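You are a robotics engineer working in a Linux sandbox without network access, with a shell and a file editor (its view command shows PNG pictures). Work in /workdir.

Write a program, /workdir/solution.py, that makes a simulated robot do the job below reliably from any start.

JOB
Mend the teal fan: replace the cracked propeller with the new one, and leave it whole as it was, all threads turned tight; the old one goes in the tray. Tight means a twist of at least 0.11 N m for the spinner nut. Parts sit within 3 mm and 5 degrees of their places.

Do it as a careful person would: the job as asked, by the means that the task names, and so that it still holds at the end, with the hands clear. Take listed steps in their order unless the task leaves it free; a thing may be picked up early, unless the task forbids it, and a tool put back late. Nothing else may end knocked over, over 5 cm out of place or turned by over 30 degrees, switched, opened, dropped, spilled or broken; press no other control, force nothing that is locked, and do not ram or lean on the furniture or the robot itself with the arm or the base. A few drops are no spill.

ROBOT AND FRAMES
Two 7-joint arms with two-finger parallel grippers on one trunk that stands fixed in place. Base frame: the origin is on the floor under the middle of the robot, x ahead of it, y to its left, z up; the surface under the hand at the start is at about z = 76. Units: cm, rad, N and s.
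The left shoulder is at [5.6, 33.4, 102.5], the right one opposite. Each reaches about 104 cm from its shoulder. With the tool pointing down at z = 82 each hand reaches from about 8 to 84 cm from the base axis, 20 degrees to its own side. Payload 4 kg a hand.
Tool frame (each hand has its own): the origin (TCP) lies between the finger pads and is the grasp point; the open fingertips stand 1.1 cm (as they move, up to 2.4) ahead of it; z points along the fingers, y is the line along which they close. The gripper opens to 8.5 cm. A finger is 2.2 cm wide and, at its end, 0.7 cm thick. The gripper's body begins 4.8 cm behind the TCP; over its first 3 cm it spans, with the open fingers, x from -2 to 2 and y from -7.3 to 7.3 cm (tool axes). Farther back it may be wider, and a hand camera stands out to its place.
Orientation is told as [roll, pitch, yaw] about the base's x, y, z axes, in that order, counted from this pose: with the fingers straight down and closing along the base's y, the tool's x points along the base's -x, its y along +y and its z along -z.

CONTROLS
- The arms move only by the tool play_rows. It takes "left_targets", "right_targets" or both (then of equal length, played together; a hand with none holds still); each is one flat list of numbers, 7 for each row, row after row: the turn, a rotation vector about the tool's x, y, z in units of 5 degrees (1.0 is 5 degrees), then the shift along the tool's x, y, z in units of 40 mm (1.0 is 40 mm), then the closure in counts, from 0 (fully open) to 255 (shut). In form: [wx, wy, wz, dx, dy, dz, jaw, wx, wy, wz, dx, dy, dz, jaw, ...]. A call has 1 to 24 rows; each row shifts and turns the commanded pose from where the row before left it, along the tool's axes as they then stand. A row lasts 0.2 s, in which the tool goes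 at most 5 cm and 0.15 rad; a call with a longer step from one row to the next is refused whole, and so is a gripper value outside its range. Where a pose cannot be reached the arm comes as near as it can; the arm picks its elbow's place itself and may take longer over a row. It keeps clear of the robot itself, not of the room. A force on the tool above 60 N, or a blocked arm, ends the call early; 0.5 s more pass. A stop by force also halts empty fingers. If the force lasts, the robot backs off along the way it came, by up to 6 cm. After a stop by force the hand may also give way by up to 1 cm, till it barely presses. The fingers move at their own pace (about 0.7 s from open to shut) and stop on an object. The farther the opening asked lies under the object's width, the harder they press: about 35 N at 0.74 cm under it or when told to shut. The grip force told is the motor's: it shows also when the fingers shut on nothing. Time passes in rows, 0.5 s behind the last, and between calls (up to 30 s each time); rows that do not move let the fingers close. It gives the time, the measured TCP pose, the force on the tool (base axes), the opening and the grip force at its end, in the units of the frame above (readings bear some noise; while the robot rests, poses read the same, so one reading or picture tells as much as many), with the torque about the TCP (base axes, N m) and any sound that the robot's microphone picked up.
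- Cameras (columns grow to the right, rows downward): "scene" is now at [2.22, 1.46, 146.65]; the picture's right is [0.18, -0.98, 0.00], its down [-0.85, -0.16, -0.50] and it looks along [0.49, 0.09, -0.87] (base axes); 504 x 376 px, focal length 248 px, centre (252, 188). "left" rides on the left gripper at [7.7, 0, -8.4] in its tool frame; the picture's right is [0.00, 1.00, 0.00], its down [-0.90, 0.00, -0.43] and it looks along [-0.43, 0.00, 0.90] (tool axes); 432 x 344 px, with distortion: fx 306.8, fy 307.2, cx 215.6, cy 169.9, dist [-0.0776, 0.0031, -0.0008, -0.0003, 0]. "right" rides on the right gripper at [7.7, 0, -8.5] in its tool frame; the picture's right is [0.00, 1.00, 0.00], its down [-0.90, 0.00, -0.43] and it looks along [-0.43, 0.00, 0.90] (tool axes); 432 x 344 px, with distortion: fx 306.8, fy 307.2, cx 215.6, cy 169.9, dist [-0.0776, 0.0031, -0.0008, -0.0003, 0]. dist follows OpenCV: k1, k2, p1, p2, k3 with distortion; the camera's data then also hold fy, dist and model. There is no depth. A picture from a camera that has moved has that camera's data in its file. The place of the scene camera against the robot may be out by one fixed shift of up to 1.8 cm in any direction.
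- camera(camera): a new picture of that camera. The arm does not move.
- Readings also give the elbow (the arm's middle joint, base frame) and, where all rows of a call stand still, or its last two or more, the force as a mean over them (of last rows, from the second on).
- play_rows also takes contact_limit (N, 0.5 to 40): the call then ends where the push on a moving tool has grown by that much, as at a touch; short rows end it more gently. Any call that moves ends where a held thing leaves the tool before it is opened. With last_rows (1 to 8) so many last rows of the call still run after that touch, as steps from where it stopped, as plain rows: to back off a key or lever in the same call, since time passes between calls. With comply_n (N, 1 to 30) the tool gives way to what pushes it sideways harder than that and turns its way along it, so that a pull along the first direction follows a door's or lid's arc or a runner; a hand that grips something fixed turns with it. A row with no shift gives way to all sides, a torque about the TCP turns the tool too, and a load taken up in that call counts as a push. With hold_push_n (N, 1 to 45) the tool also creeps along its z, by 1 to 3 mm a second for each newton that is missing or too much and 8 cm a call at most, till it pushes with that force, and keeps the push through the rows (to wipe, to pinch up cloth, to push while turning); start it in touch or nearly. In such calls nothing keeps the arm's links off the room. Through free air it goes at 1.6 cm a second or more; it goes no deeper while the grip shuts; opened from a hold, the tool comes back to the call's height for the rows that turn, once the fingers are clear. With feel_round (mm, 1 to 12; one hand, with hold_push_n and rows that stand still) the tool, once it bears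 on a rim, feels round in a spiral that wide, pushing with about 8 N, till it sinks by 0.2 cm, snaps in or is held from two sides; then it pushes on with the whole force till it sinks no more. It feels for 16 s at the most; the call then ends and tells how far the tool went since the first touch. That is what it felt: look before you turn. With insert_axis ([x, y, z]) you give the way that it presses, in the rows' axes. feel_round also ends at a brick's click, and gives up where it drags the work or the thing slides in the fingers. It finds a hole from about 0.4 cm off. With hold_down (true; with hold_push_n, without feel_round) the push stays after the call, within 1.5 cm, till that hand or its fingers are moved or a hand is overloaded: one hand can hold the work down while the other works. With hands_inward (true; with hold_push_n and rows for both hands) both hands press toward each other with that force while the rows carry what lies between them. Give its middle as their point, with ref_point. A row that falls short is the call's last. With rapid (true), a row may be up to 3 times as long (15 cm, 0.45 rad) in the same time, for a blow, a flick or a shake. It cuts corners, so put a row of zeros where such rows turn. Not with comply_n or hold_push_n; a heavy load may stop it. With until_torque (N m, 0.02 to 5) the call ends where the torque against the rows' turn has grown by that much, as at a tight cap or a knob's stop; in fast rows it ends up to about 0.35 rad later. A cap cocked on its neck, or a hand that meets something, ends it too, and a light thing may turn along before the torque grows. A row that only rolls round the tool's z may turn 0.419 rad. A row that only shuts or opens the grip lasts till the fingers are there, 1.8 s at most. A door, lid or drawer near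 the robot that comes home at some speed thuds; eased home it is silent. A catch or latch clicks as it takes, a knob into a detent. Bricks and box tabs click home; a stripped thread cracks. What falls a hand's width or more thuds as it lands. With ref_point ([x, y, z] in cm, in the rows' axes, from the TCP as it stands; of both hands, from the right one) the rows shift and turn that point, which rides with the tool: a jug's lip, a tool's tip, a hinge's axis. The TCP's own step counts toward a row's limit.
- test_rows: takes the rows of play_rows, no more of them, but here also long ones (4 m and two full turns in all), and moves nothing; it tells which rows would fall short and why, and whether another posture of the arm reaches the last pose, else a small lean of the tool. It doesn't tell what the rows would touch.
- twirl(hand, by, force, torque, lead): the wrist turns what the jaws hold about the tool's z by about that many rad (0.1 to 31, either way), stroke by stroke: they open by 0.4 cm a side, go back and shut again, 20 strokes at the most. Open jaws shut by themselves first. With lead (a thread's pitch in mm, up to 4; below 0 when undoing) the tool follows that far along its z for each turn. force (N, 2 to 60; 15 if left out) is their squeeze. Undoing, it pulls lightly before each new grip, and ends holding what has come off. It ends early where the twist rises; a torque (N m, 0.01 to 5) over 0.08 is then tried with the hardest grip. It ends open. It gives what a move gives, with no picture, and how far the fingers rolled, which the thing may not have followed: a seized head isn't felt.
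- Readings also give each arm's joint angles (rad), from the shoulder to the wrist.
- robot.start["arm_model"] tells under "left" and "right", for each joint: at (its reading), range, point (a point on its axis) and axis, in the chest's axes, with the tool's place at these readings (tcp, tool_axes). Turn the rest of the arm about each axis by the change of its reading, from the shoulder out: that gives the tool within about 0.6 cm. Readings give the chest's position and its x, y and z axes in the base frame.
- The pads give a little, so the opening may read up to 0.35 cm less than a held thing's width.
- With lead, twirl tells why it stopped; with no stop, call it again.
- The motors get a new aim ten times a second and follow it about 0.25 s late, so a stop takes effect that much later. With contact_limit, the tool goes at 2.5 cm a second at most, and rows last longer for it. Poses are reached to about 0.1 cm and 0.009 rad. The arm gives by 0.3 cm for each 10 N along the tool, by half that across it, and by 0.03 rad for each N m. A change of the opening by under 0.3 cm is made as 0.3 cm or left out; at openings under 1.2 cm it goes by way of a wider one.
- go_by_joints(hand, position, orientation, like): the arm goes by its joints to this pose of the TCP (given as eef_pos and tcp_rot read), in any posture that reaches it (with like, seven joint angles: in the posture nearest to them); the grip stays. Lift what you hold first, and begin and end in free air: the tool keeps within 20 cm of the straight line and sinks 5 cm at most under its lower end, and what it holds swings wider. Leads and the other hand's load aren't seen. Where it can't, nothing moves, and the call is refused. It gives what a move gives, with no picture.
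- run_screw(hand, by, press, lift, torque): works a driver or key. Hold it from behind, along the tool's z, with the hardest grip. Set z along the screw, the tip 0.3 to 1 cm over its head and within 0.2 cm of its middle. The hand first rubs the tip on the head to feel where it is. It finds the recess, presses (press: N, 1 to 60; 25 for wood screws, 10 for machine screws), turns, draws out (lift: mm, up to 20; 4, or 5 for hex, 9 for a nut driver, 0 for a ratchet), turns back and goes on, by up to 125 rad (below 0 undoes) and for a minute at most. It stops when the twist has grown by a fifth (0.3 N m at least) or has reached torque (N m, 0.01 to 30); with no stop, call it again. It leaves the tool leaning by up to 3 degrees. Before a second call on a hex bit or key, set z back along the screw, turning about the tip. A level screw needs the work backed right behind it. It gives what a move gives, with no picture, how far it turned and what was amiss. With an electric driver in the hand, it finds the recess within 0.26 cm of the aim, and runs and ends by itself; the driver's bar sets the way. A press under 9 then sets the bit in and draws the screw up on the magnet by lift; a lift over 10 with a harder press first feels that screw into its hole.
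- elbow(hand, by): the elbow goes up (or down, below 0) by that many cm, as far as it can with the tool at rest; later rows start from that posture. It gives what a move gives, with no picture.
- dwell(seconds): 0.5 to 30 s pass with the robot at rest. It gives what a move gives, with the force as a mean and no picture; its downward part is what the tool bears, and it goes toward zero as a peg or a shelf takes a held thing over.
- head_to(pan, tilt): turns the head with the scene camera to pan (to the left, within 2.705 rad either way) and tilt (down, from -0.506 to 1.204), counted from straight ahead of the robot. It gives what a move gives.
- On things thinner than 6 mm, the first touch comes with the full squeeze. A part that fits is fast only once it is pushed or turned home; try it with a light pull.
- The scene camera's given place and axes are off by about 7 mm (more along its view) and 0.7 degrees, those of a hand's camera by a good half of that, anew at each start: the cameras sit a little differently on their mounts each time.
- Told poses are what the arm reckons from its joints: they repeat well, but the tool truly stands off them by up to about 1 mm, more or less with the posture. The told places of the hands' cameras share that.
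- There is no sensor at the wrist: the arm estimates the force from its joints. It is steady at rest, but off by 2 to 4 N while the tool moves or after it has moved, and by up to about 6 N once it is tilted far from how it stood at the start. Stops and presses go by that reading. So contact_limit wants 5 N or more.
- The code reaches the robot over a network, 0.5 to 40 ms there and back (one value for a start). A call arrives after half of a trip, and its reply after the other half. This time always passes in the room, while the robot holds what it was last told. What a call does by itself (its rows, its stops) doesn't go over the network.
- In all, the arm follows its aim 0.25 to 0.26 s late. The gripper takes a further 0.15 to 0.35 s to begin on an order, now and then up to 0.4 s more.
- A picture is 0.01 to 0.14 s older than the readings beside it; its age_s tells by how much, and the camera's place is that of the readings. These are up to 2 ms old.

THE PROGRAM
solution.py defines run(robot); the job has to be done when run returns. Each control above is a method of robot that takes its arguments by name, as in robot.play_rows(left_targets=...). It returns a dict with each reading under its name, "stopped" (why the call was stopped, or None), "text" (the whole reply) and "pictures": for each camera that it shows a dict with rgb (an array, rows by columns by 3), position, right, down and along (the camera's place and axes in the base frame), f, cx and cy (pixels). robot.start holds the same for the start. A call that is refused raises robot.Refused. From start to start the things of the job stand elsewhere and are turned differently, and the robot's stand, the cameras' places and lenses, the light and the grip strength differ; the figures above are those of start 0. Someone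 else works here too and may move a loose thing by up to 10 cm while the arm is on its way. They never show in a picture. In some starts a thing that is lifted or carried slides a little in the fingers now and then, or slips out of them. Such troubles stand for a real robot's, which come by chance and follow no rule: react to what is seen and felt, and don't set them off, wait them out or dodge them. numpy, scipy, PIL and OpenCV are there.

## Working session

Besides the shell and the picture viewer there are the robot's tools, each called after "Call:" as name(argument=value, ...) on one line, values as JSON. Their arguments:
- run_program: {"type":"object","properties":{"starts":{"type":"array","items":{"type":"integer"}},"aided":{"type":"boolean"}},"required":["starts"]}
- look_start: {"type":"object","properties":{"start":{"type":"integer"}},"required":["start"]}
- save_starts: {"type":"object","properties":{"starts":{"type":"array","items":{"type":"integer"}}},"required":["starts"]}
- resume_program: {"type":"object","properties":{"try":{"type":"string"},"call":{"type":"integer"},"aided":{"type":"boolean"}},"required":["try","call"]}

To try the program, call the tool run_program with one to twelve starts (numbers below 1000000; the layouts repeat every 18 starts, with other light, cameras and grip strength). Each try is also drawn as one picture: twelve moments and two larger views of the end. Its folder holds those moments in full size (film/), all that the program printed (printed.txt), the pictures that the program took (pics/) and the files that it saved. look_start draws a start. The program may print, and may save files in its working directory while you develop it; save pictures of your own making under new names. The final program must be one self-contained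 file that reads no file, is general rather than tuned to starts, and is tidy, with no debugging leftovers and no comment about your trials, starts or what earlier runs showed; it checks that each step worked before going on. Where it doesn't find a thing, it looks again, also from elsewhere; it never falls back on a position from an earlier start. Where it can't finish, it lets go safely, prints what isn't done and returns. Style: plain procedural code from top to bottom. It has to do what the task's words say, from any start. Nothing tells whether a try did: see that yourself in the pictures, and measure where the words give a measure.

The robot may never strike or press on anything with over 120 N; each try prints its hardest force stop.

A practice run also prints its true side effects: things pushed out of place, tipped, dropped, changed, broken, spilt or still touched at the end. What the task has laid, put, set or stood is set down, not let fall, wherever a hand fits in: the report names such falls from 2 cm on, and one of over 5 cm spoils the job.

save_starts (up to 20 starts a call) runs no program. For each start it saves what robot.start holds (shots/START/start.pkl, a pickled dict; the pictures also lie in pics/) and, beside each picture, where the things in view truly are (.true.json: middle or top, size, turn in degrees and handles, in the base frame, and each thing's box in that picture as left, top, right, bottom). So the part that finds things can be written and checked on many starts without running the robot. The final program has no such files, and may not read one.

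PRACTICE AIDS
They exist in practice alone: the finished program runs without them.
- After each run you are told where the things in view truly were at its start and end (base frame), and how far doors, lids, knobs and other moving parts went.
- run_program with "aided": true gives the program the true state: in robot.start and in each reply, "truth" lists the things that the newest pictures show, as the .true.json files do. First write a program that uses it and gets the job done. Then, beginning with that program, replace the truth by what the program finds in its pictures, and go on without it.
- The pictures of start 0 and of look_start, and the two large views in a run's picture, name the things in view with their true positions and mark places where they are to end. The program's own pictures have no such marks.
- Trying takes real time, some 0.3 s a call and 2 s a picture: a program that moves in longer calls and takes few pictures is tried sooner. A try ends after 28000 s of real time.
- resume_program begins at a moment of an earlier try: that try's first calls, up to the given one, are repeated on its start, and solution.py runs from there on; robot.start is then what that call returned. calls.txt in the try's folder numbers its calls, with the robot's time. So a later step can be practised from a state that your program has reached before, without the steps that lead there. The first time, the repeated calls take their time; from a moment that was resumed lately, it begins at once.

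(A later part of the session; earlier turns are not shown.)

View /workdir/v/a.png

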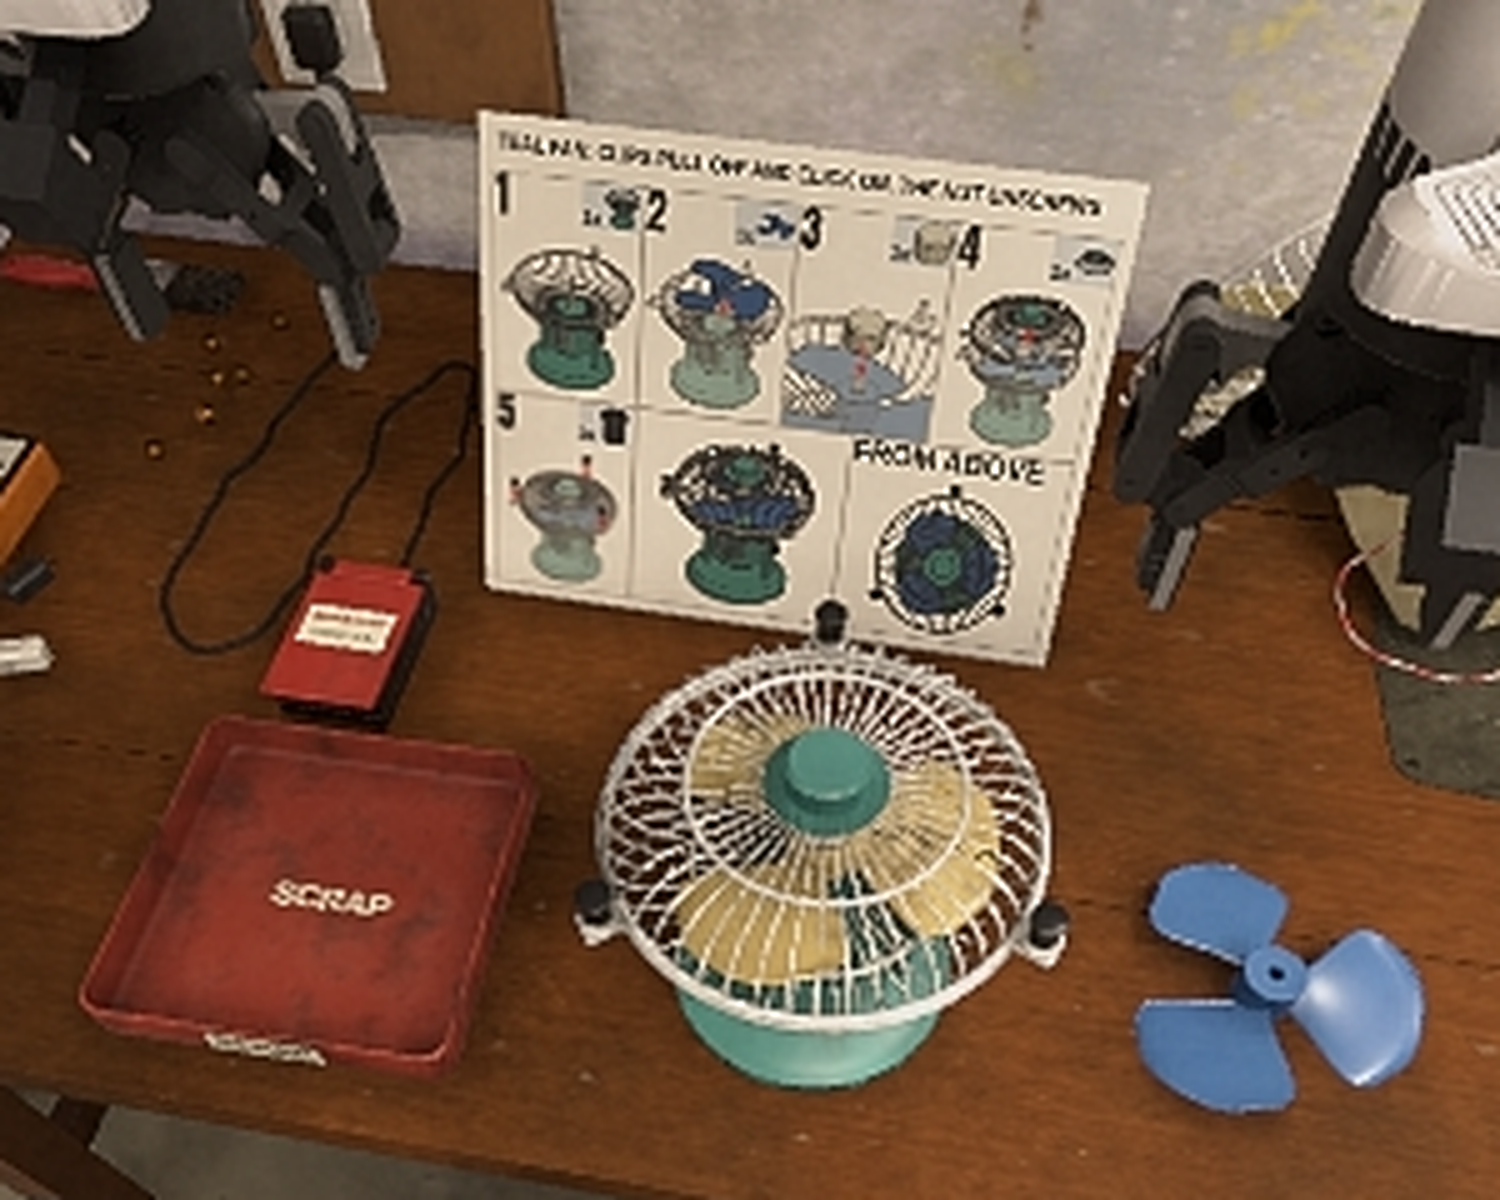

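View /workdir/v/m0.png

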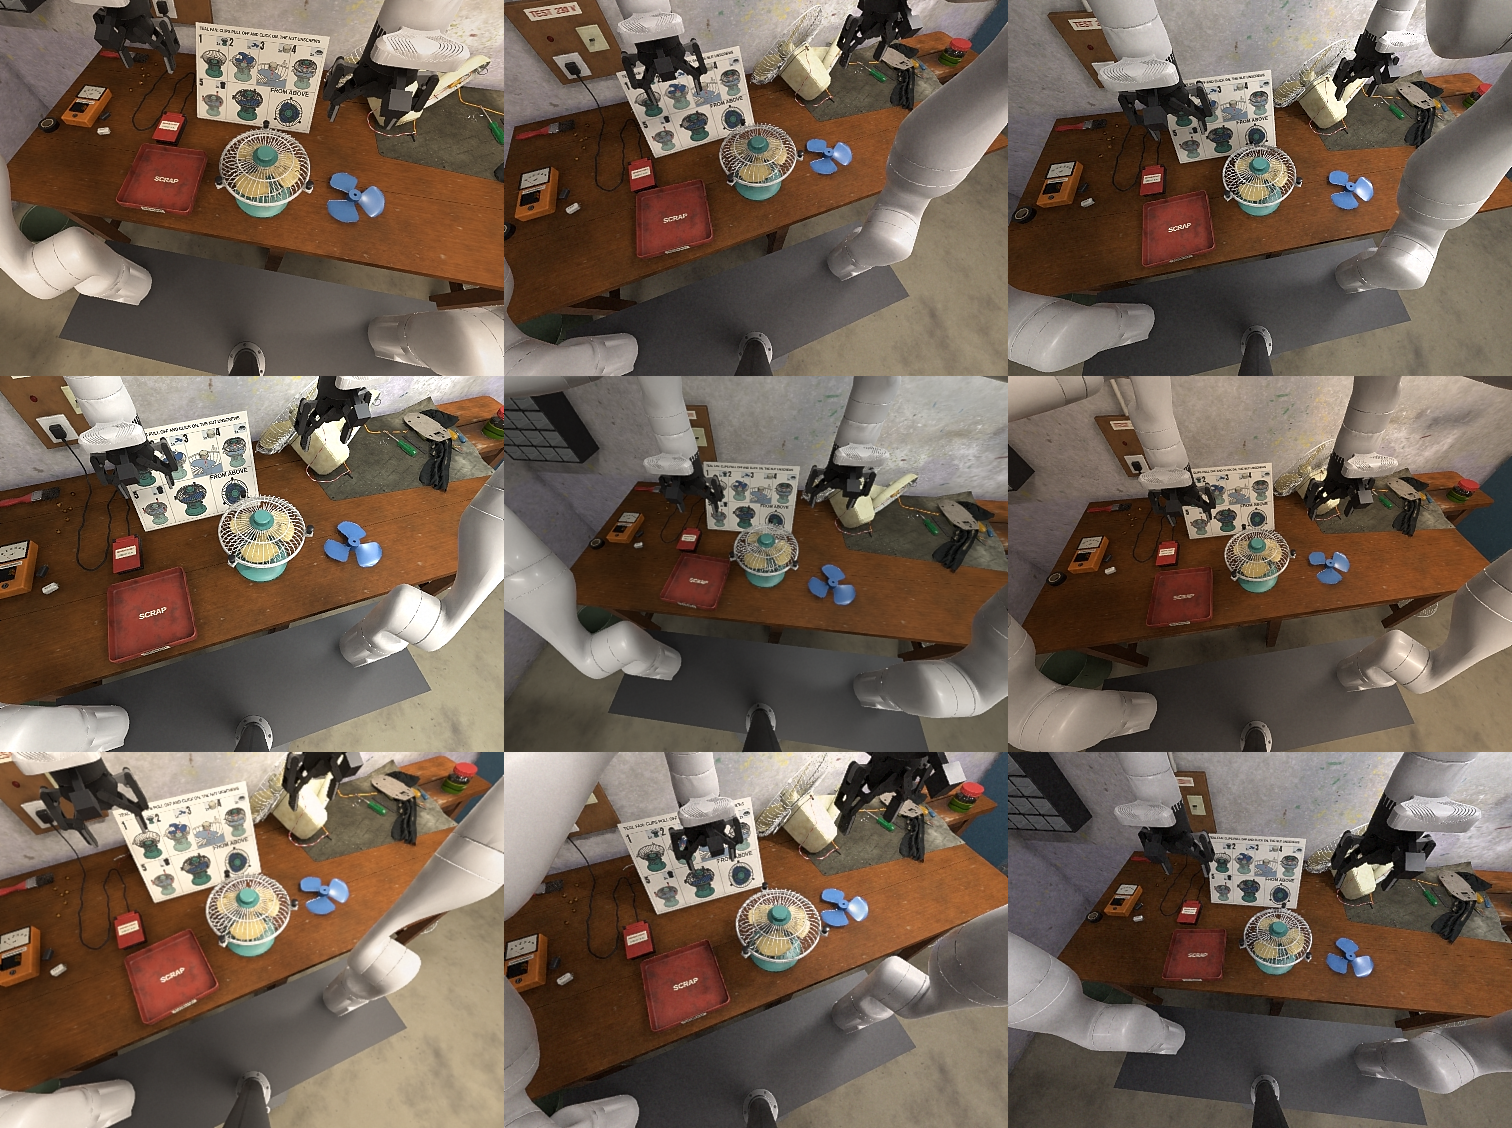

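View /workdir/v/m1.png

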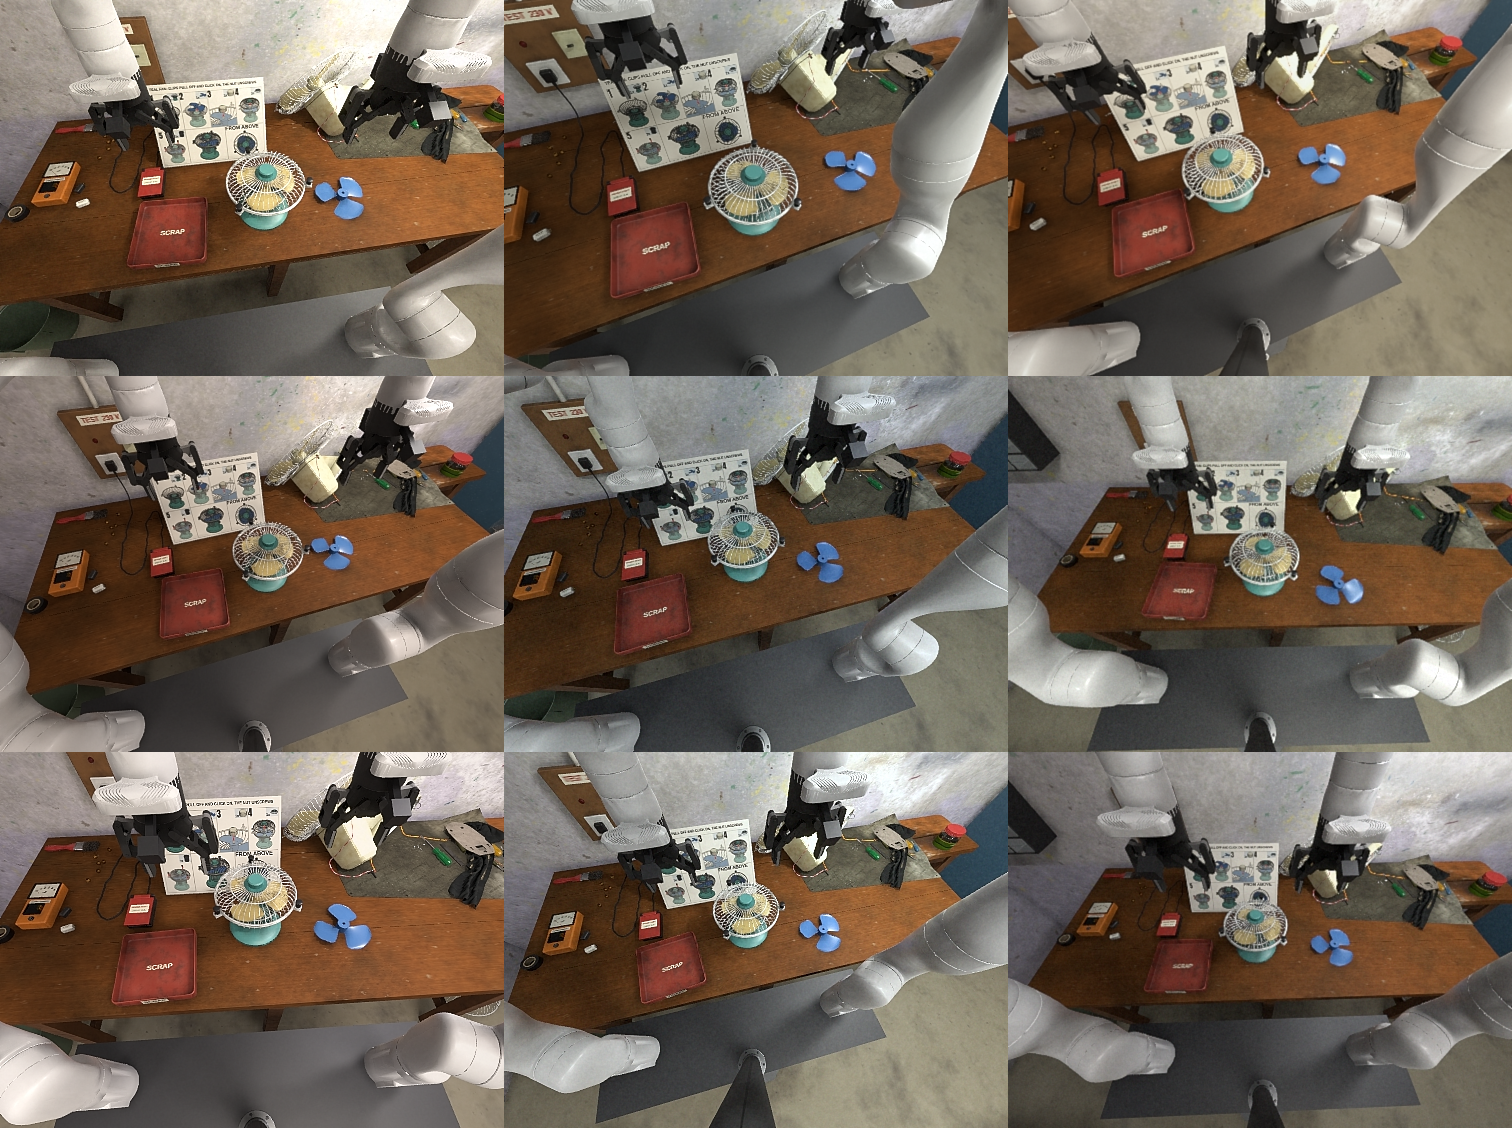

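```bash
mkdir -p /workdir/dev; cd /workdir; cat > dev/lib0.py <<'EOF'
import numpy as np, cv2, pickle, json
from scipy.spatial.transform import Rotation as Rot
DOWN = np.diag([-1.0, 1.0, -1.0])
S = {}
def rot(yaw=0.0, pitch=0.0, roll=0.0):
    return Rot.from_euler('xyz', [roll, pitch, yaw]).as_matrix() @ DOWN
def pose(h, r=None):
    r = r or S['r']
    a = r[h + '_tcp_rot']
    return np.array(r[h + '_eef_pos'], float), rot(a[2], a[1], a[0])
def call(name, **k):
    r = getattr(S['robot'], name)(**k)
    if 'left_eef_pos' in r: S['r'] = r
    if 'truth' in r and r['truth']: S['truth'] = r['truth']
    return r
def rows(h, p, R, jaw, step=3.0, turn=0.13, frm=None):
    p0, R0 = frm or pose(h)
    w = Rot.from_matrix(R0.T @ R).as_rotvec()
    n = int(max(1, np.ceil(np.linalg.norm(p - p0) / step), np.ceil(np.linalg.norm(w) / turn)))
    out = []
    for i in range(n):
        Ri = R0 @ Rot.from_rotvec(w * i / n).as_matrix()
        out.append([*(np.degrees(w / n) / 5), *(Ri.T @ (p - p0) / n / 4), jaw])
    return out
def play(h, rs, **k):
    for i in range(0, len(rs), 24):
        r = call('play_rows', **{h + '_targets': [float(v) for x in rs[i:i + 24] for v in x]}, **k)
        if r['stopped']: break
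    return r
def move(h, p, R=None, step=3.0, turn=0.13, **k):
    p = np.array(p, float)
    if R is None: R = pose(h)[1]
    r = play(h, rows(h, p, R, S['jaw'][h], step, turn), **k)
    q, Q = pose(h)
    print('move', h, np.round(p, 2), 'err', np.round(q - p, 2), np.round(Rot.from_matrix(Q @ R.T).as_rotvec(), 3), 'F', r[h + '_wrist_force'], 'M', r[h+'_moment'], 'w', r[h+'_width'], r['stopped'])
    return r
def grip(h, jaw):
    S['jaw'][h] = jaw
    r = play(h, [[0, 0, 0, 0, 0, 0, jaw]])
    print('grip', h, jaw, r[h + '_width'], r[h + '_finger_force'], r[h + '_wrist_force'], r[h+'_eef_pos'])
    return r
def snap(cam, name):
    r = call('camera', camera=cam)
    pic = r['pictures'][cam]
    pickle.dump({'pic': pic, 'r': {k: v for k, v in S['r'].items() if k != 'pictures'}, 'truth': r.get('truth')}, open(name + '.pkl', 'wb'))
    return pic
def begin(robot):
    S['robot'] = robot; S['r'] = robot.start; S['jaw'] = {'left': 0, 'right': 0}
    S['truth'] = robot.start.get('truth')
CAM = np.array([7.7, 0, -8.45]); ALONG = np.array([-0.432, 0, 0.902])
def view(target, dist, R):
    return np.array(target, float) - R @ (CAM + ALONG * dist)
EOF
cat > dev/e1.py <<'EOF'
def run(robot):
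    begin(robot)
    print(json.dumps(robot.start['truth'])[:600])
    r = move('left', [35, 45, 115], rot(0))
    print(r['text']); print([k for k in r]); print(list(r['pictures']))
    fan = np.array([40.0, 3.7, 97.4])
    R = rot(0, -0.7)
    move('right', [45, -5, 112], R)
    snap('right', 'card0')
    for i, (y, z) in enumerate([(5, 104), (16, 104), (24, 104)]):
        p = np.array([58, y, z + 1.0])
        move('right', p, rot(0.0, -0.55))
        snap('right', f'card{i+1}')
    move('right', [40, 3, 112], rot(0))
    R = rot(0, 0.447)
    move('right', view(fan, 26, R), R)
    snap('right', 'fan_top')
    R = rot(0)
    move('right', view(fan, 20, R), R)
    snap('right', 'fan_obl')
    clip = np.array([34.0, -8.1, 93.3])
    move('right', clip + [0, 0, 10], R)
    move('right', clip + [0, 0, 4], R)
    snap('right', 'clip_a')
    R = rot(1.1)
    move('right', clip + [0, 0, 4], R)
    snap('right', 'clip_b')
    R = rot(1.1, -0.8)
    move('right', view(clip, 16, R), R)
    snap('right', 'clip_c')
    R = rot(0.3, -0.8)
    move('right', view(clip, 16, R), R)
    snap('right', 'clip_d')
    move('right', [40, -25, 105], rot(0))
    prop = np.array([42.9, -23.9, 79])
    R = rot(0, 0.447)
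    move('right', view(prop + [0,-2,0], 22, R), R)
    snap('right', 'prop_top')
    R = rot(0)
    move('right', prop + [0, -2, 4], R)
    snap('right', 'prop_obl')
    move('right', [40, -25, 105], rot(0))
EOF
cat dev/lib0.py dev/e1.py > solution.py
```

```text
(no output)
```

Call:
run_program(starts=[0], aided=true)

```text
start 0: the program ran to its end; ended at 30 s after 29 calls; force stops 0; side effects: none; picture: runs/002_start0/film.png
truly, at the start (base frame, cm): teal fan middle [39.8, 3.8, 84.8], turned -83.0 degrees; new propeller middle [42.9, -23.9, 77.5], turned 28.0 degrees; wire dome middle [39.8, 3.8, 94.5], turned -83.0 degrees; push-on clip middle [51.4, 5.3, 93.3], turned -83.0 degrees; push-on clip middle [31.1, 13.8, 93.3], turned -83.0 degrees; push-on clip middle [34.0, -8.1, 93.3], turned -83.0 degrees; cracked propeller middle [39.0, 2.7, 90.7], turned -83.0 degrees; tray top [37.8, 34.9, 76.4], turned -88.0 degrees; tray middle [37.8, 34.9, 77.7], turned -88.0 degrees; test block lid middle [57.2, 40.0, 79.0], turned to -0.0 degrees (shut 0.0, open 100.0); quick-connect test block middle [58.0, 40.0, 78.1], turned -90.0 degrees
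truly, at the end (base frame, cm): teal fan middle [39.8, 3.8, 84.8], turned -83.0 degrees; new propeller middle [42.9, -23.9, 77.5], turned 28.0 degrees; wire dome middle [39.8, 3.8, 94.5], turned -83.0 degrees; push-on clip middle [51.4, 5.3, 93.3], turned -83.0 degrees; push-on clip middle [31.1, 13.8, 93.3], turned -83.0 degrees; push-on clip middle [34.0, -8.1, 93.3], turned -83.0 degrees; cracked propeller middle [39.0, 2.7, 90.7], turned -83.0 degrees; tray top [37.8, 34.9, 76.4], turned -88.0 degrees; tray middle [37.8, 34.9, 77.7], turned -88.0 degrees; test block lid middle [57.2, 40.0, 79.0], turned to -0.0 degrees (shut 0.0, open 100.0); red motor lead middle [75.5, -34.7, 83.2]; quick-connect test block middle [58.0, 40.0, 78.1], turned -90.0 degrees
truly, parts that move: test block lid turns from 0 (shut) to 100 (open) degrees: -0 at the start, -0 to -0 on the way, -0 at the end; fan head turns from 0 (shut) to 35 (open) degrees: 0.1 at the start, 0.1 to 0.1 on the way, 0.1 at the end
49]
['stopped', 'text', 't', 'left_eef_pos', 'left_tcp_rot', 'left_wrist_force', 'left_moment', 'left_width', 'left_finger_force', 'left_joint angles', 'left_elbow', 'right_eef_pos', 'right_tcp_rot', 'right_wrist_force', 'right_moment', 'right_width', 'right_finger_force', 'right_joint angles', 'right_elbow', "left joints allow a turn about the tool's z of", 'chest position', 'chest axes', 'head pan, tilt', 'truth', 'pictures']
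[]
move right [ 45.  -5. 112.] err [0.02 0.09 0.03] [-0.002  0.004  0.   ] F [-0.3, 0.5, 0.8] M [-0.26, -0.01, 0.03] w 8.5 None
move right [ 58.   5. 105.] err [-0.06  0.    0.07] [ 0.002 -0.005  0.001] F [-0.9, 1.6, -0.1] M [-0.19, -0.15, -0.06] w 8.5 None
move right [ 58.  16. 105.] err [ 0.04 -0.08 -0.02] [-0.    -0.    -0.002] F [0.6, 0.0, 0.1] M [-0.11, 0.03, 0.0] w 8.5 None
move right [ 58.  24. 105.] err [-0.01  0.02  0.01] [ 0.003 -0.    -0.   ] F [0.0, 1.4, 1.0] M [-0.23, -0.02, -0.16] w 8.5 None
move right [ 40.   3. 112.] err [ 0.1  -0.02  0.  ] [-0.002  0.    -0.002] F [0.2, 0.5, 0.2] M [-0.16, 0.08, -0.05] w 8.5 None
move right [ 43.3    3.7  112.45] err [-1.06 -0.23 -0.07] [ 0.004 -0.135  0.002] F [0.2, -0.3, -0.1] M [-0.16, -0.17, -0.09] w 8.5 None
move right [ 39.06   3.7  106.99] err [ 0.06 -0.02 -0.14] [-0.     0.004  0.002] F [-0.4, 1.0, -1.4] M [-0.27, -0.08, 0.09] w 8.5 None
move right [ 34.   -8.1 103.3] err [-0.07  0.01  0.02] [ 0.005 -0.009  0.004] F [0.8, 0.6, 0.9] M [-0.12, 0.21, 0.01] w 8.5 None
move right [34.  -8.1 97.3] err [ 0.01 -0.04 -0.01] [-0.007  0.    -0.005] F [0.5, -0.3, -0.1] M [-0.14, 0.03, 0.13] w 8.5 None
move right [34.  -8.1 97.3] err [0.07 0.02 0.06] [ 0.     0.    -0.002] F [0.0, 0.9, -0.7] M [-0.28, -0.01, -0.07] w 8.5 None
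move right [ 32.3  -11.44  98.03] err [-0.09 -0.07 -0.  ] [ 0.005  0.007 -0.   ] F [0.4, 1.9, 0.4] M [-0.27, 0.19, 0.1] w 8.5 None
move right [30.42 -9.21 98.03] err [ 1.82 -2.22  0.07] [0.004 0.006 0.772] F [0.4, 1.2, 0.7] M [-0.28, 0.14, 0.07] w 8.5 None
move right [ 40. -25. 105.] err [0.06 0.13 0.09] [-0.005  0.002  0.006] F [-0.4, 0.5, 0.1] M [-0.28, -0.05, -0.12] w 8.5 None
move right [ 46.2  -25.9   90.05] err [ 0.04 -0.02 -0.1 ] [ 0.005 -0.002 -0.   ] F [1.1, -0.1, 0.4] M [-0.15, 0.05, -0.02] w 8.5 None
move right [ 42.9 -25.9  83. ] err [-0.02 -0.04  0.02] [-0.002  0.    -0.004] F [0.0, -0.5, 0.9] M [-0.08, 0.05, -0.09] w 8.5 None
move right [ 40. -25. 105.] err [-0.06  0.02  0.06] [-0.    -0.002 -0.004] F [1.0, 0.0, -0.6] M [-0.18, 0.09, -0.21] w 8.5 None
```

```bash
cd /workdir; ls -R runs/002_start0 | head -70; head -40 runs/002_start0/printed.txt; cat runs/002_start0/calls.txt | cut -c1-200| head -40
cat > dev/mont.py <<'EOF'
import sys, pickle, numpy as np, cv2
def mont(files, out, cols=3, scale=1.5):
    ims=[]
    for f in files:
        if f.endswith('.pkl'):
            d=pickle.load(open(f,'rb')); im=d['pic']['rgb'][...,::-1].copy()
        else: im=cv2.imread(f)
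        im=cv2.resize(im,None,fx=scale,fy=scale,interpolation=cv2.INTER_CUBIC)
        cv2.putText(im,f.split('/')[-1][:-4],(4,16),cv2.FONT_HERSHEY_SIMPLEX,0.5,(0,255,255),1)
        ims.append(im)
    H=max(i.shape[0] for i in ims); W=max(i.shape[1] for i in ims)
    rows=(len(ims)+cols-1)//cols
    M=np.zeros((rows*H,cols*W,3),np.uint8)
    for k,i in enumerate(ims): M[k//cols*H:k//cols*H+i.shape[0],k%cols*W:k%cols*W+i.shape[1]]=i
    cv2.imwrite(out,M)
if __name__=='__main__':
    mont(sys.argv[4:], sys.argv[1], int(sys.argv[2]), float(sys.argv[3]))
EOF
cd runs/002_start0; python3 ../../dev/mont.py ../../v/a.png 2 2 card?.pkl; python3 ../../dev/mont.py ../../v/b.png 3 1.5 fan*.pkl clip*.pkl prop*.pkl
```

```text
runs/002_start0:
calls.txt
card0.pkl
card1.pkl
card2.pkl
card3.pkl
clip_a.pkl
clip_b.pkl
clip_c.pkl
clip_d.pkl
fan_obl.pkl
fan_top.pkl
film
film.png
pics
printed.txt
prop_obl.pkl
prop_top.pkl
solution.py

runs/002_start0/film:
00_0s.png
01_5s.png
02_5s.png
03_11s.png
04_11s.png
05_16s.png
06_16s.png
07_22s.png
08_22s.png
09_28s.png
10_28s.png
11_30s.png

runs/002_start0/pics:
000_left.json
000_left.png
000_right.json
000_right.png
000_scene.json
000_scene.png
003_right.json
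003_right.png
006_right.json
006_right.png
008_right.json
008_right.png
010_right.json
010_right.png
014_right.json
014_right.png
016_right.json
016_right.png
020_right.json
020_right.png
022_right.json
022_right.png
024_right.json
024_right.png
027_right.json
027_right.png
030_right.json
030_right.png
033_right.json
033_right.png
[{"name": "teal fan", "centre": [39.8, 3.8, 84.8], "size": [24.6, 25.6, 17.6], "yaw": -83.0, "tilt": 0, "foot_top_z": [76.0, 93.6]}, {"name": "new propeller", "centre": [42.9, -23.9, 77.5], "size": [16.9, 18.0, 3.0], "yaw": 28.0, "tilt": 0, "foot_top_z": [76.0, 79.0]}, {"name": "wire dome", "centre": [39.8, 3.8, 94.5], "size": [24.1, 25.6, 5.7], "yaw": -83.0, "tilt": 0, "foot_top_z": [91.7, 97.4]}, {"name": "push-on clip", "centre": [51.4, 5.3, 93.3], "size": [1.9, 1.9, 1.9], "yaw": -83.0, "tilt": 0, "foot_top_z": [92.3, 94.2]}, {"name": "push-on clip", "centre": [31.1, 13.8, 93.3], "size": [1
move left [ 35.  45. 115.] err [-0.05  0.   -0.02] [-0.002 -0.003 -0.   ] F [-0.2, 0.6, -1.3] M [-0.06, -0.18, -0.02] w 8.5 None
t: 2.0
left_eef_pos: [34.95, 45.0, 114.98]
left_tcp_rot: [-0.002, -0.003, 0.0]
left_wrist_force: [-0.2, 0.6, -1.3]
left_moment: [-0.06, -0.18, -0.02]
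left_width: 8.5
left_finger_force: 0.1
left_joint angles: [-1.468, 0.616, -1.951, 1.506, 0.59, 1.838, 2.759]
left_elbow: [7.0, 56.8, 137.21]
right_eef_pos: [35.6, -12.23, 114.81]
right_tcp_rot: [0.0, 0.0, -0.002]
right_wrist_force: [0.6, 0.5, 0.6]
right_moment: [-0.14, 0.06, -0.01]
right_width: 8.5
right_finger_force: 0.1
right_joint angles: [0.274, 0.133, -0.396, 1.4, 0.051, 1.62, 2.475]
right_elbow: [11.32, -32.09, 144.21]
left joints allow a turn about the tool's z of: [0.524, -6.283]
chest position: [0.01, -0.0, 102.47]
chest axes: [[1.0, 0.0, 0.0], [0.0, 1.0, 0.0], [0.0, 0.0, 1.0]]
head pan, tilt: [0.183, 1.049]
['stopped', 'text', 't', 'left_eef_pos', 'left_tcp_rot', 'left_wrist_force', 'left_moment', 'left_width', 'left_finger_force', 'left_joint angles', 'left_elbow', 'right_eef_pos', 'right_tcp_rot', 'right_wrist_force', 'right_moment', 'right_width', 'right_finger_force', 'right_joint angles', 'right_elbow', "left joints allow a turn about the tool's z of", 'chest position', 'chest axes', 'head pan, tilt', 'truth', 'pictures']
[]
move right [ 45.  -5. 112.] err [0.02 0.09 0.03] [-0.002  0.004  0.   ] F [-0.3, 0.5, 0.8] M [-0.26, -0.01, 0.03] w 8.5 None
move right [ 58.   5. 105.] err [-0.06  0.    0.07] [ 0.002 -0.005  0.001] F [-0.9, 1.6, -0.1] M [-0.19, -0.15, -0.06] w 8.5 None
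move right [ 58.  16. 105.] err [ 0.04 -0.08 -0.02] [-0.    -0.    -0.002] F [0.6, 0.0, 0.1] M [-0.11, 0.03, 0.0] w 8.5 None
move right [ 58.  24. 105.] err [-0.01  0.02  0.01] [ 0.003 -0.    -0.   ] F [0.0, 1.4, 1.0] M [-0.23, -0.02, -0.16] w 8.5 None
move right [ 40.   3. 112.] err [ 0.1  -0.02  0.  ] [-0.002  0.    -0.002] F [0.2, 0.5, 0.2] M [-0.16, 0.08, -0.05] w 8.5 None
move right [ 43.3    3.7  112.45] err [-1.06 -0.23 -0.07] [ 0.004 -0.135  0.002] F [0.2, -0.3, -0.1] M [-0.16, -0.17, -0.09] w 8.5 None
move right [ 39.06   3.7  106.99] err [ 0.06 -0.02 -0.14] [-0.     0.004  0.002] F [-0.4, 1.0, -1.4] M [-0.27, -0.08, 0.09] w 8.5 None
move right [ 34.   -8.1 103.3] err [-0.07  0.01  0.02] [ 0.005 -0.009  0.004] F [0.8, 0.6, 0.9] M [-0.12, 0.21, 0.01] w 8.5 None
move right [34.  -8.1 97.3] err [ 0.01 -0.04 -0.01] [-0.007  0.    -0.005] F [0.5, -0.3, -0.1] M [-0.14, 0.03, 0.13] w 8.5 None
move right [34.  -8.1 97.3] err [0.07 0.02 0.06] [ 0.     0.    -0.002] F [0.0, 0.9, -0.7] M [-0.28, -0.01, -0.07] w 8.5 None
move right [ 32.3  -11.44  98.03] err [-0.09 -0.07 -0.  ] [ 0.005  0.007 -0.   ] F [0.4, 1.9, 0.4] M [-0.27, 0.19, 0.1] w 8.5 None
move right [30.42 -9.21 98.03] err [ 1.82 -2.22  0.07] [0.004 0.006 0.772] F [0.4, 1.2, 0.7] M [-0.28, 0.14, 0.07] w 8.5 None
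move right [ 40. -25. 105.] err [0.06 0.13 0.09] [-0.005  0.002  0.006] F [-0.4, 0.5, 0.1] M [-0.28, -0.05, -0.12] w 8.5 None
move right [ 46.2  -25.9   90.05] err [ 0.04 -0.02 -0.1 ] [ 0.005 -0.002 -0.   ] F [1.1, -0.1, 0.4] M [-0.15, 0.05, -0.02] w 8.5 None
move right [ 42.9 -25.9  83. ] err [-0.02 -0.04  0.02] [-0.002  0.    -0.004] F [0.0, -0.5, 0.9] M [-0.08, 0.05, -0.09] w 8.5 None
1 2.0 s play_rows
2 3.7 s play_rows
3 3.8 s camera
4 5.5 s play_rows
5 5.5 s camera
6 6.9 s play_rows
7 6.9 s camera
8 8.3 s play_rows
9 8.4 s camera
10 11.0 s play_rows
11 12.5 s play_rows
12 12.6 s camera
13 13.8 s play_rows
14 13.8 s camera
15 15.3 s play_rows
16 16.5 s play_rows
17 16.5 s camera
18 19.0 s play_rows
19 19.0 s camera
20 21.0 s play_rows
21 21.0 s camera
22 21.7 s play_rows
23 21.8 s camera
24 24.5 s play_rows
25 26.2 s play_rows
26 26.2 s camera
27 27.6 s play_rows
28 27.6 s camera
29 29.8 s play_rows
```

View /workdir/v/a.png

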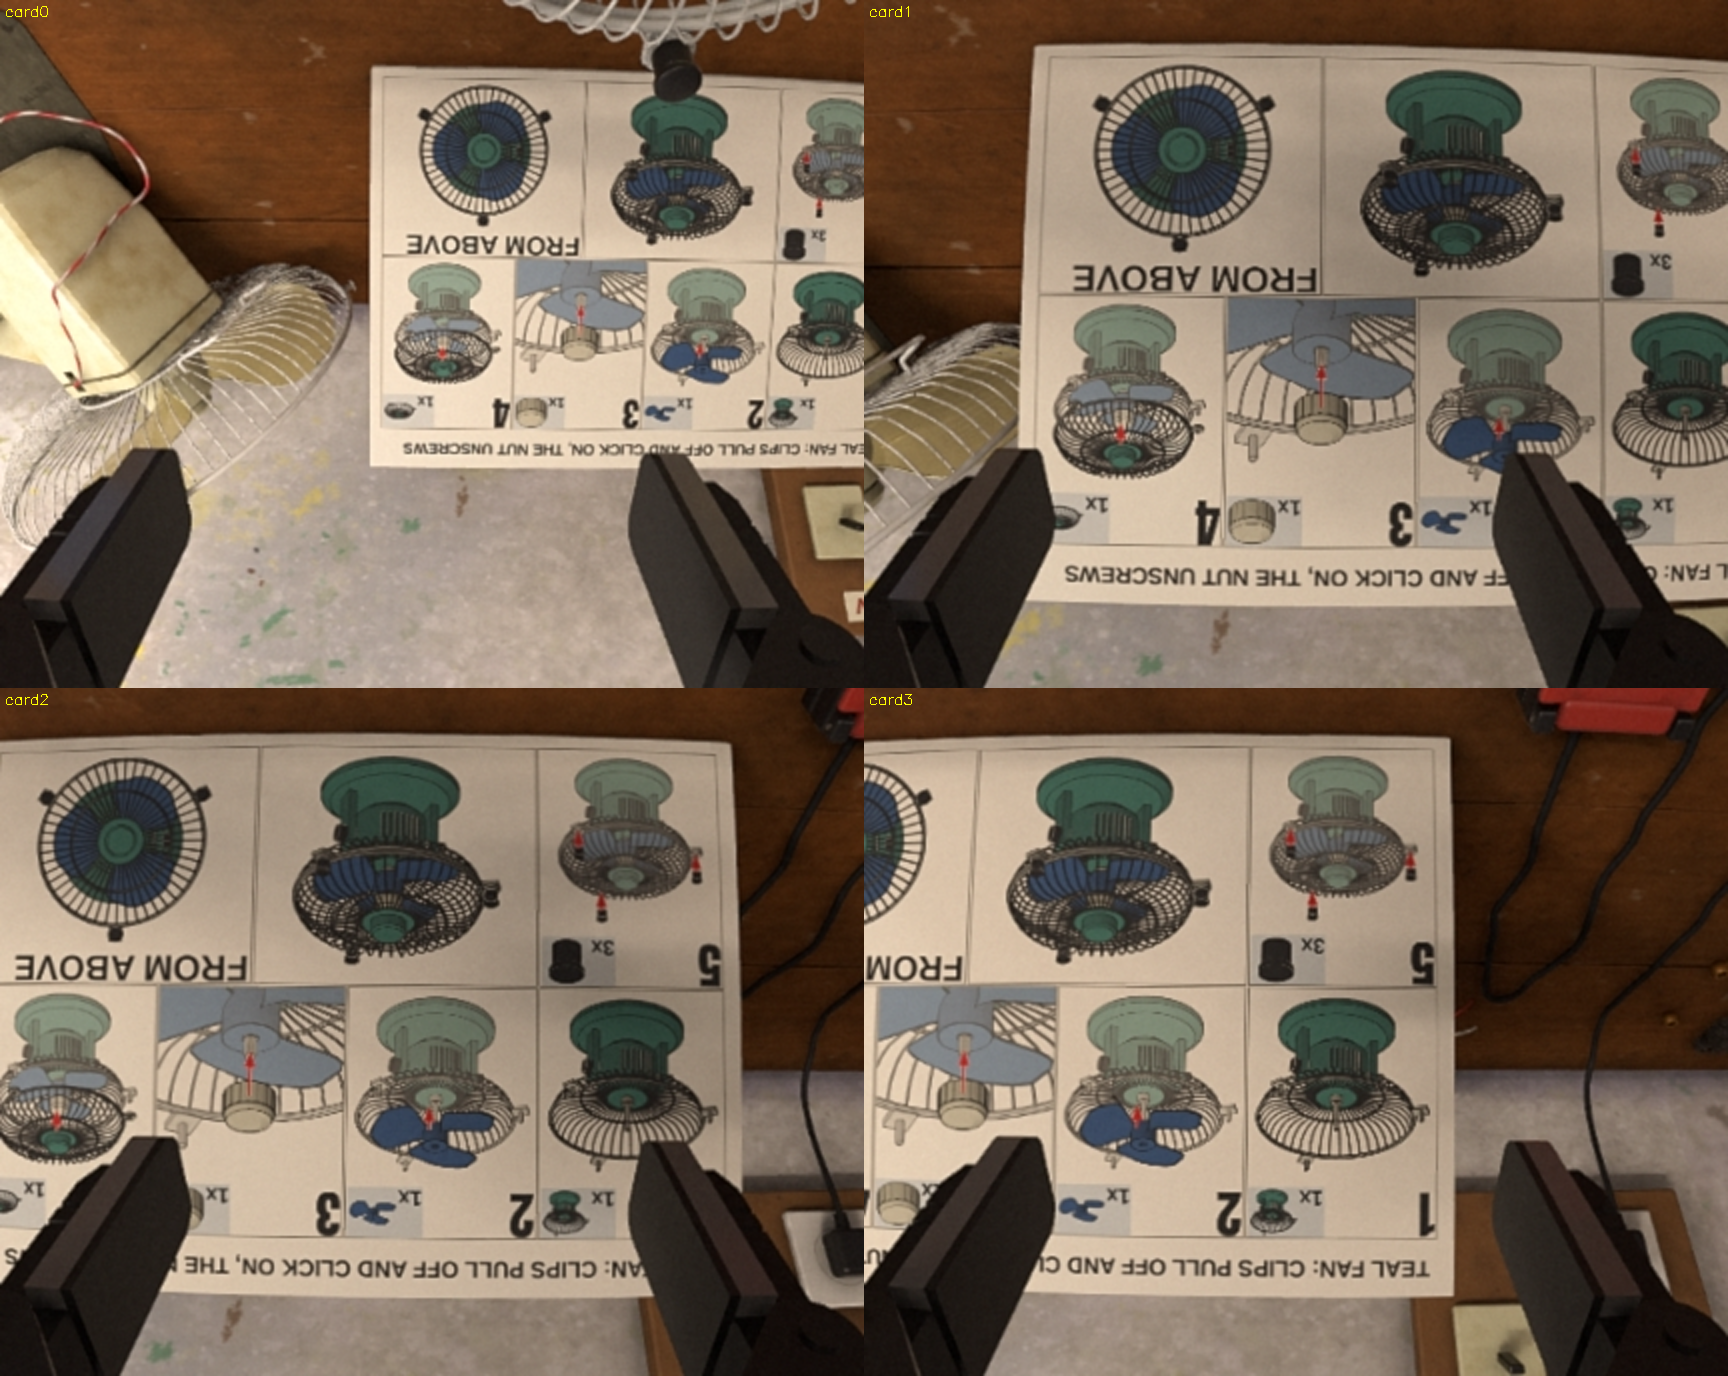

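View /workdir/v/b.png

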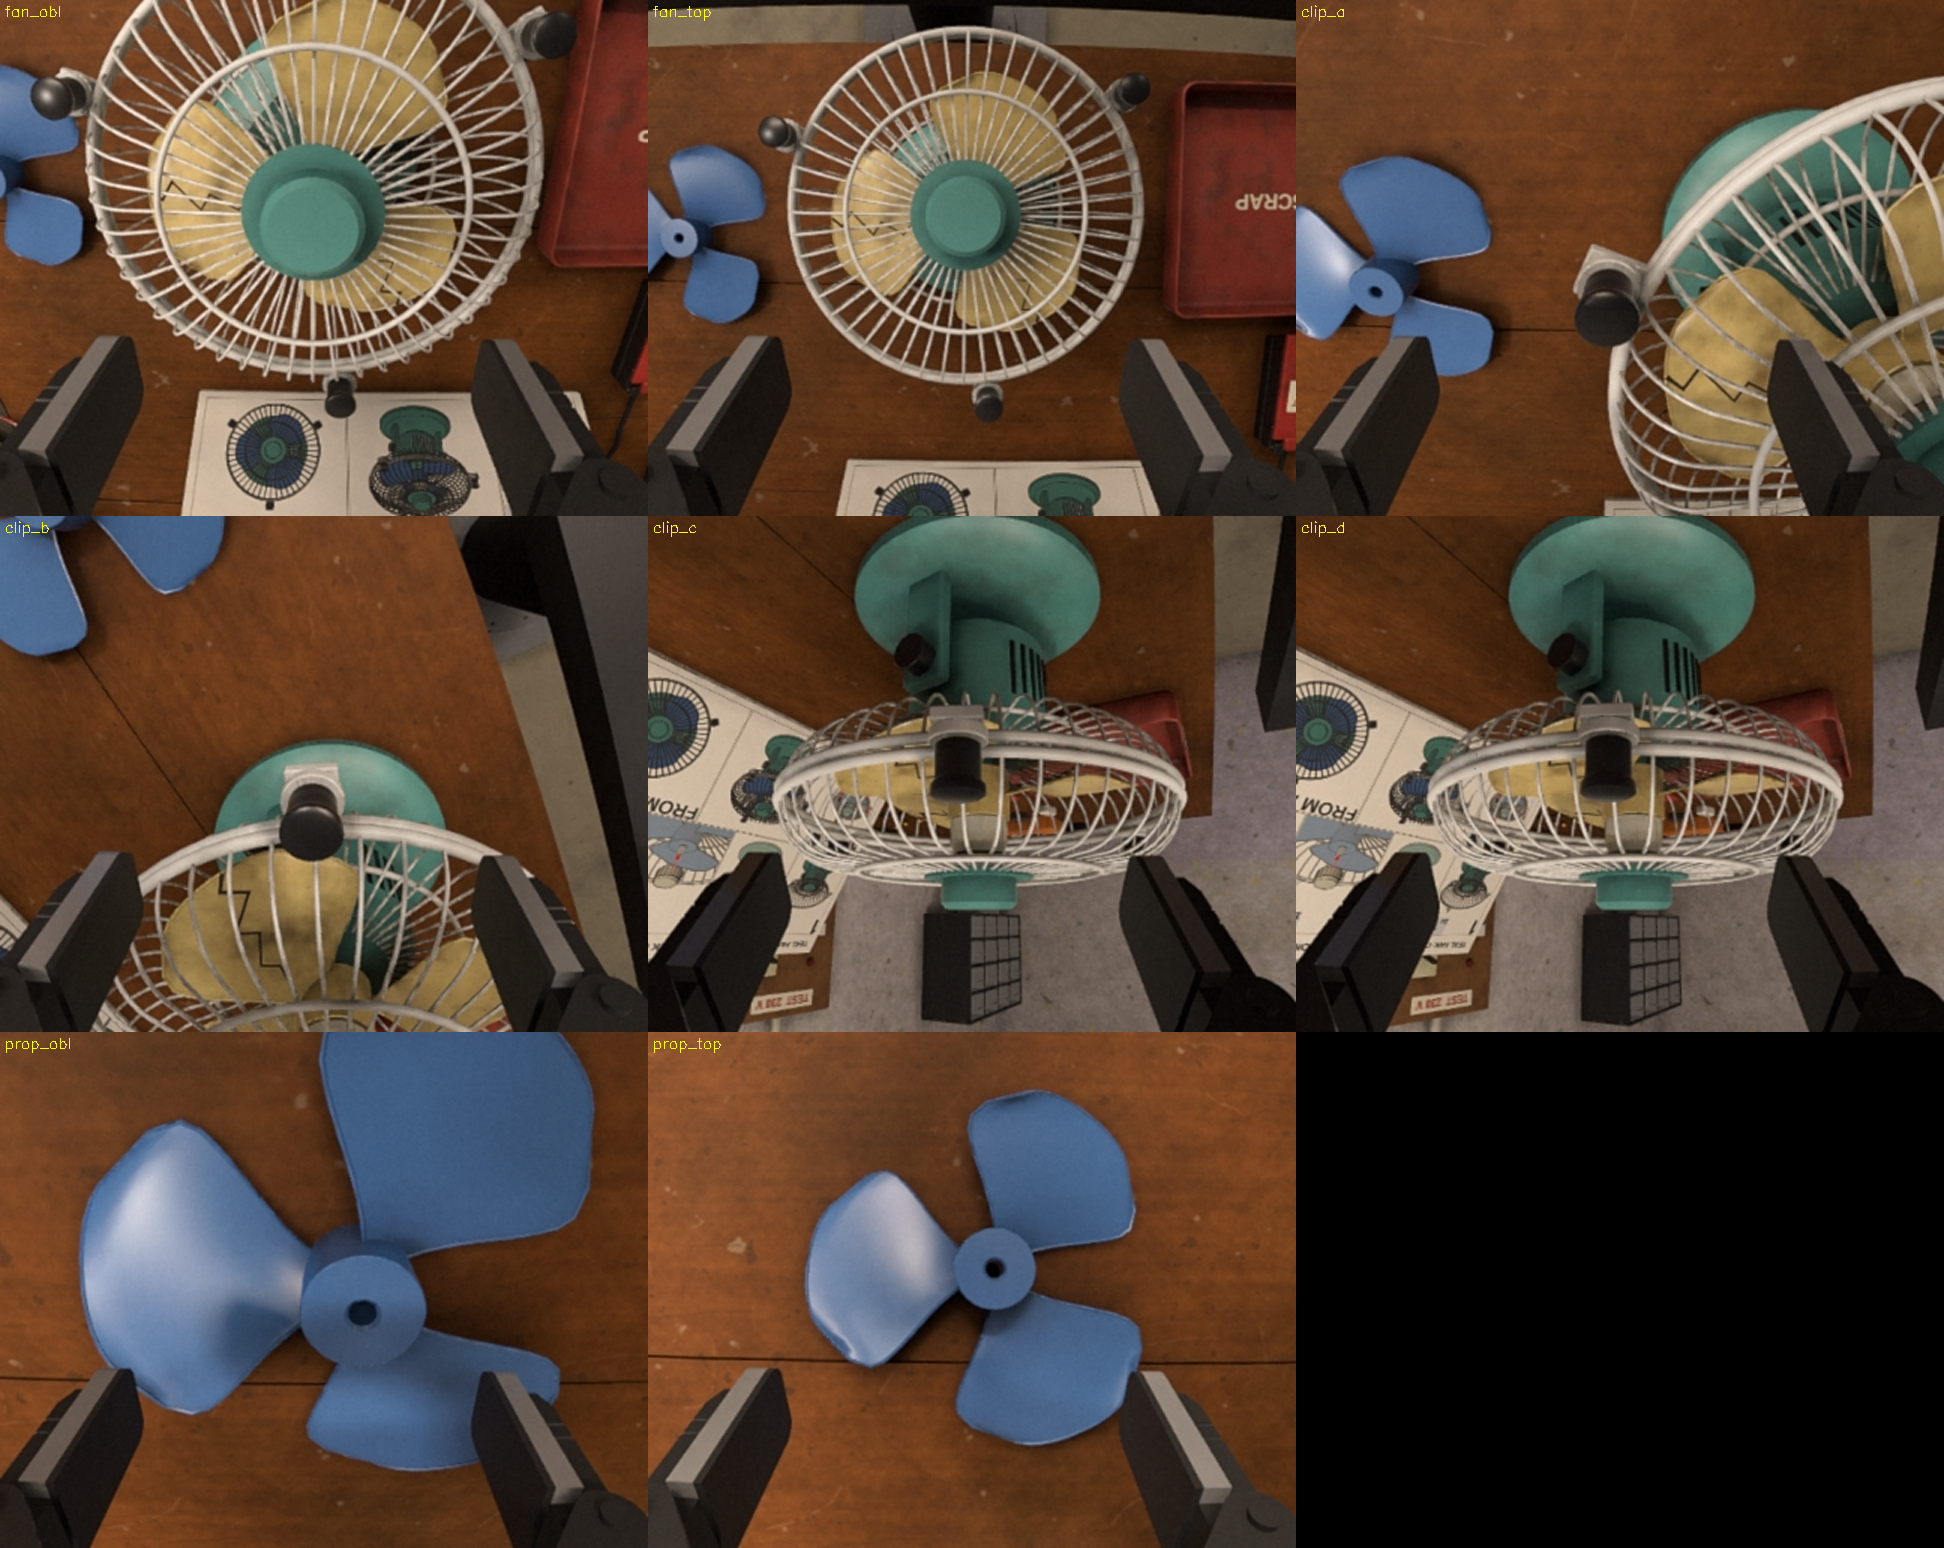

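```bash
cd /workdir; cat >> dev/lib0.py <<'EOF'
def jaw_for(w): return float(np.clip(255 * (1 - w / 8.5), 0, 255))
def tr(name):
    return [t for t in S['truth'] if t['name'] == name and 'centre' in t]
def show(*names):
    for t in S['truth']:
        if t['name'] in names: print('   TRUE', t['name'], t.get('centre'), t.get('yaw'), t.get('tilt'), t.get('foot_top_z'), t.get('now'))
def extra(r):
    keys = ('t:', 'left_', 'right_', 'chest', 'head pan')
    print('   TEXT', [l for l in r['text'].split('\n') if not l.startswith(keys)])
EOF
cat > dev/e2.py <<'EOF'
def run(robot):
    begin(robot)
    H = 'right'
    move('left', [30, 50, 115], rot(0))
    c = np.array([38.83, 3.67]); a = np.radians(7)
    move(H, [38, 0, 110], rot(0))
    for j in (40, 80, 120, 160, 200, 230, 255, 120):
        grip(H, j)
        snap(H, f'jaw{j}')
    spots = [[28, -14], [33, -14], [52, -12]]
    for k, (th, psi) in enumerate([(a, a), (a + 4.18879, a + 1.0472), (a + 2.0944, a + 2.0944)]):
        p = c + 12.7 * np.array([np.cos(th), np.sin(th)])
        R = rot(psi)
        move(H, [*p, 103], R)
        move(H, [*p, 98], R)
        snap(H, f'c{k}_pre')
        move(H, [*p, 95.0], R, step=1.0)
        snap(H, f'c{k}_at')
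        r = grip(H, 255); extra(r)
        snap(H, f'c{k}_grip')
        for dz in (0.2, 0.4, 0.6, 0.8, 1.0, 1.4, 2.0):
            r = move(H, [*p, 95.0 + dz], R, step=0.1); extra(r)
        move(H, [*p, 98.5], R, step=1.0)
        snap(H, f'c{k}_up'); show('push-on clip', 'fan head', 'teal fan')
        move(H, [*p, 103], R)
        move(H, [*spots[k], 103], R)
        move(H, [*spots[k], 80], R)
        r = move(H, [*spots[k], 78.0], R, step=0.2, contact_limit=6); extra(r)
        grip(H, 120)
        move(H, [*spots[k], 83], R)
        snap(H, f'c{k}_down'); show('push-on clip')
        move(H, [*spots[k], 103], R)
    grip(H, 0)
    move(H, [*c, 106], rot(1.57))
    snap(H, 'dome_pre')
EOF
cat dev/lib0.py dev/e2.py > solution.py
```

```text
(no output)
```

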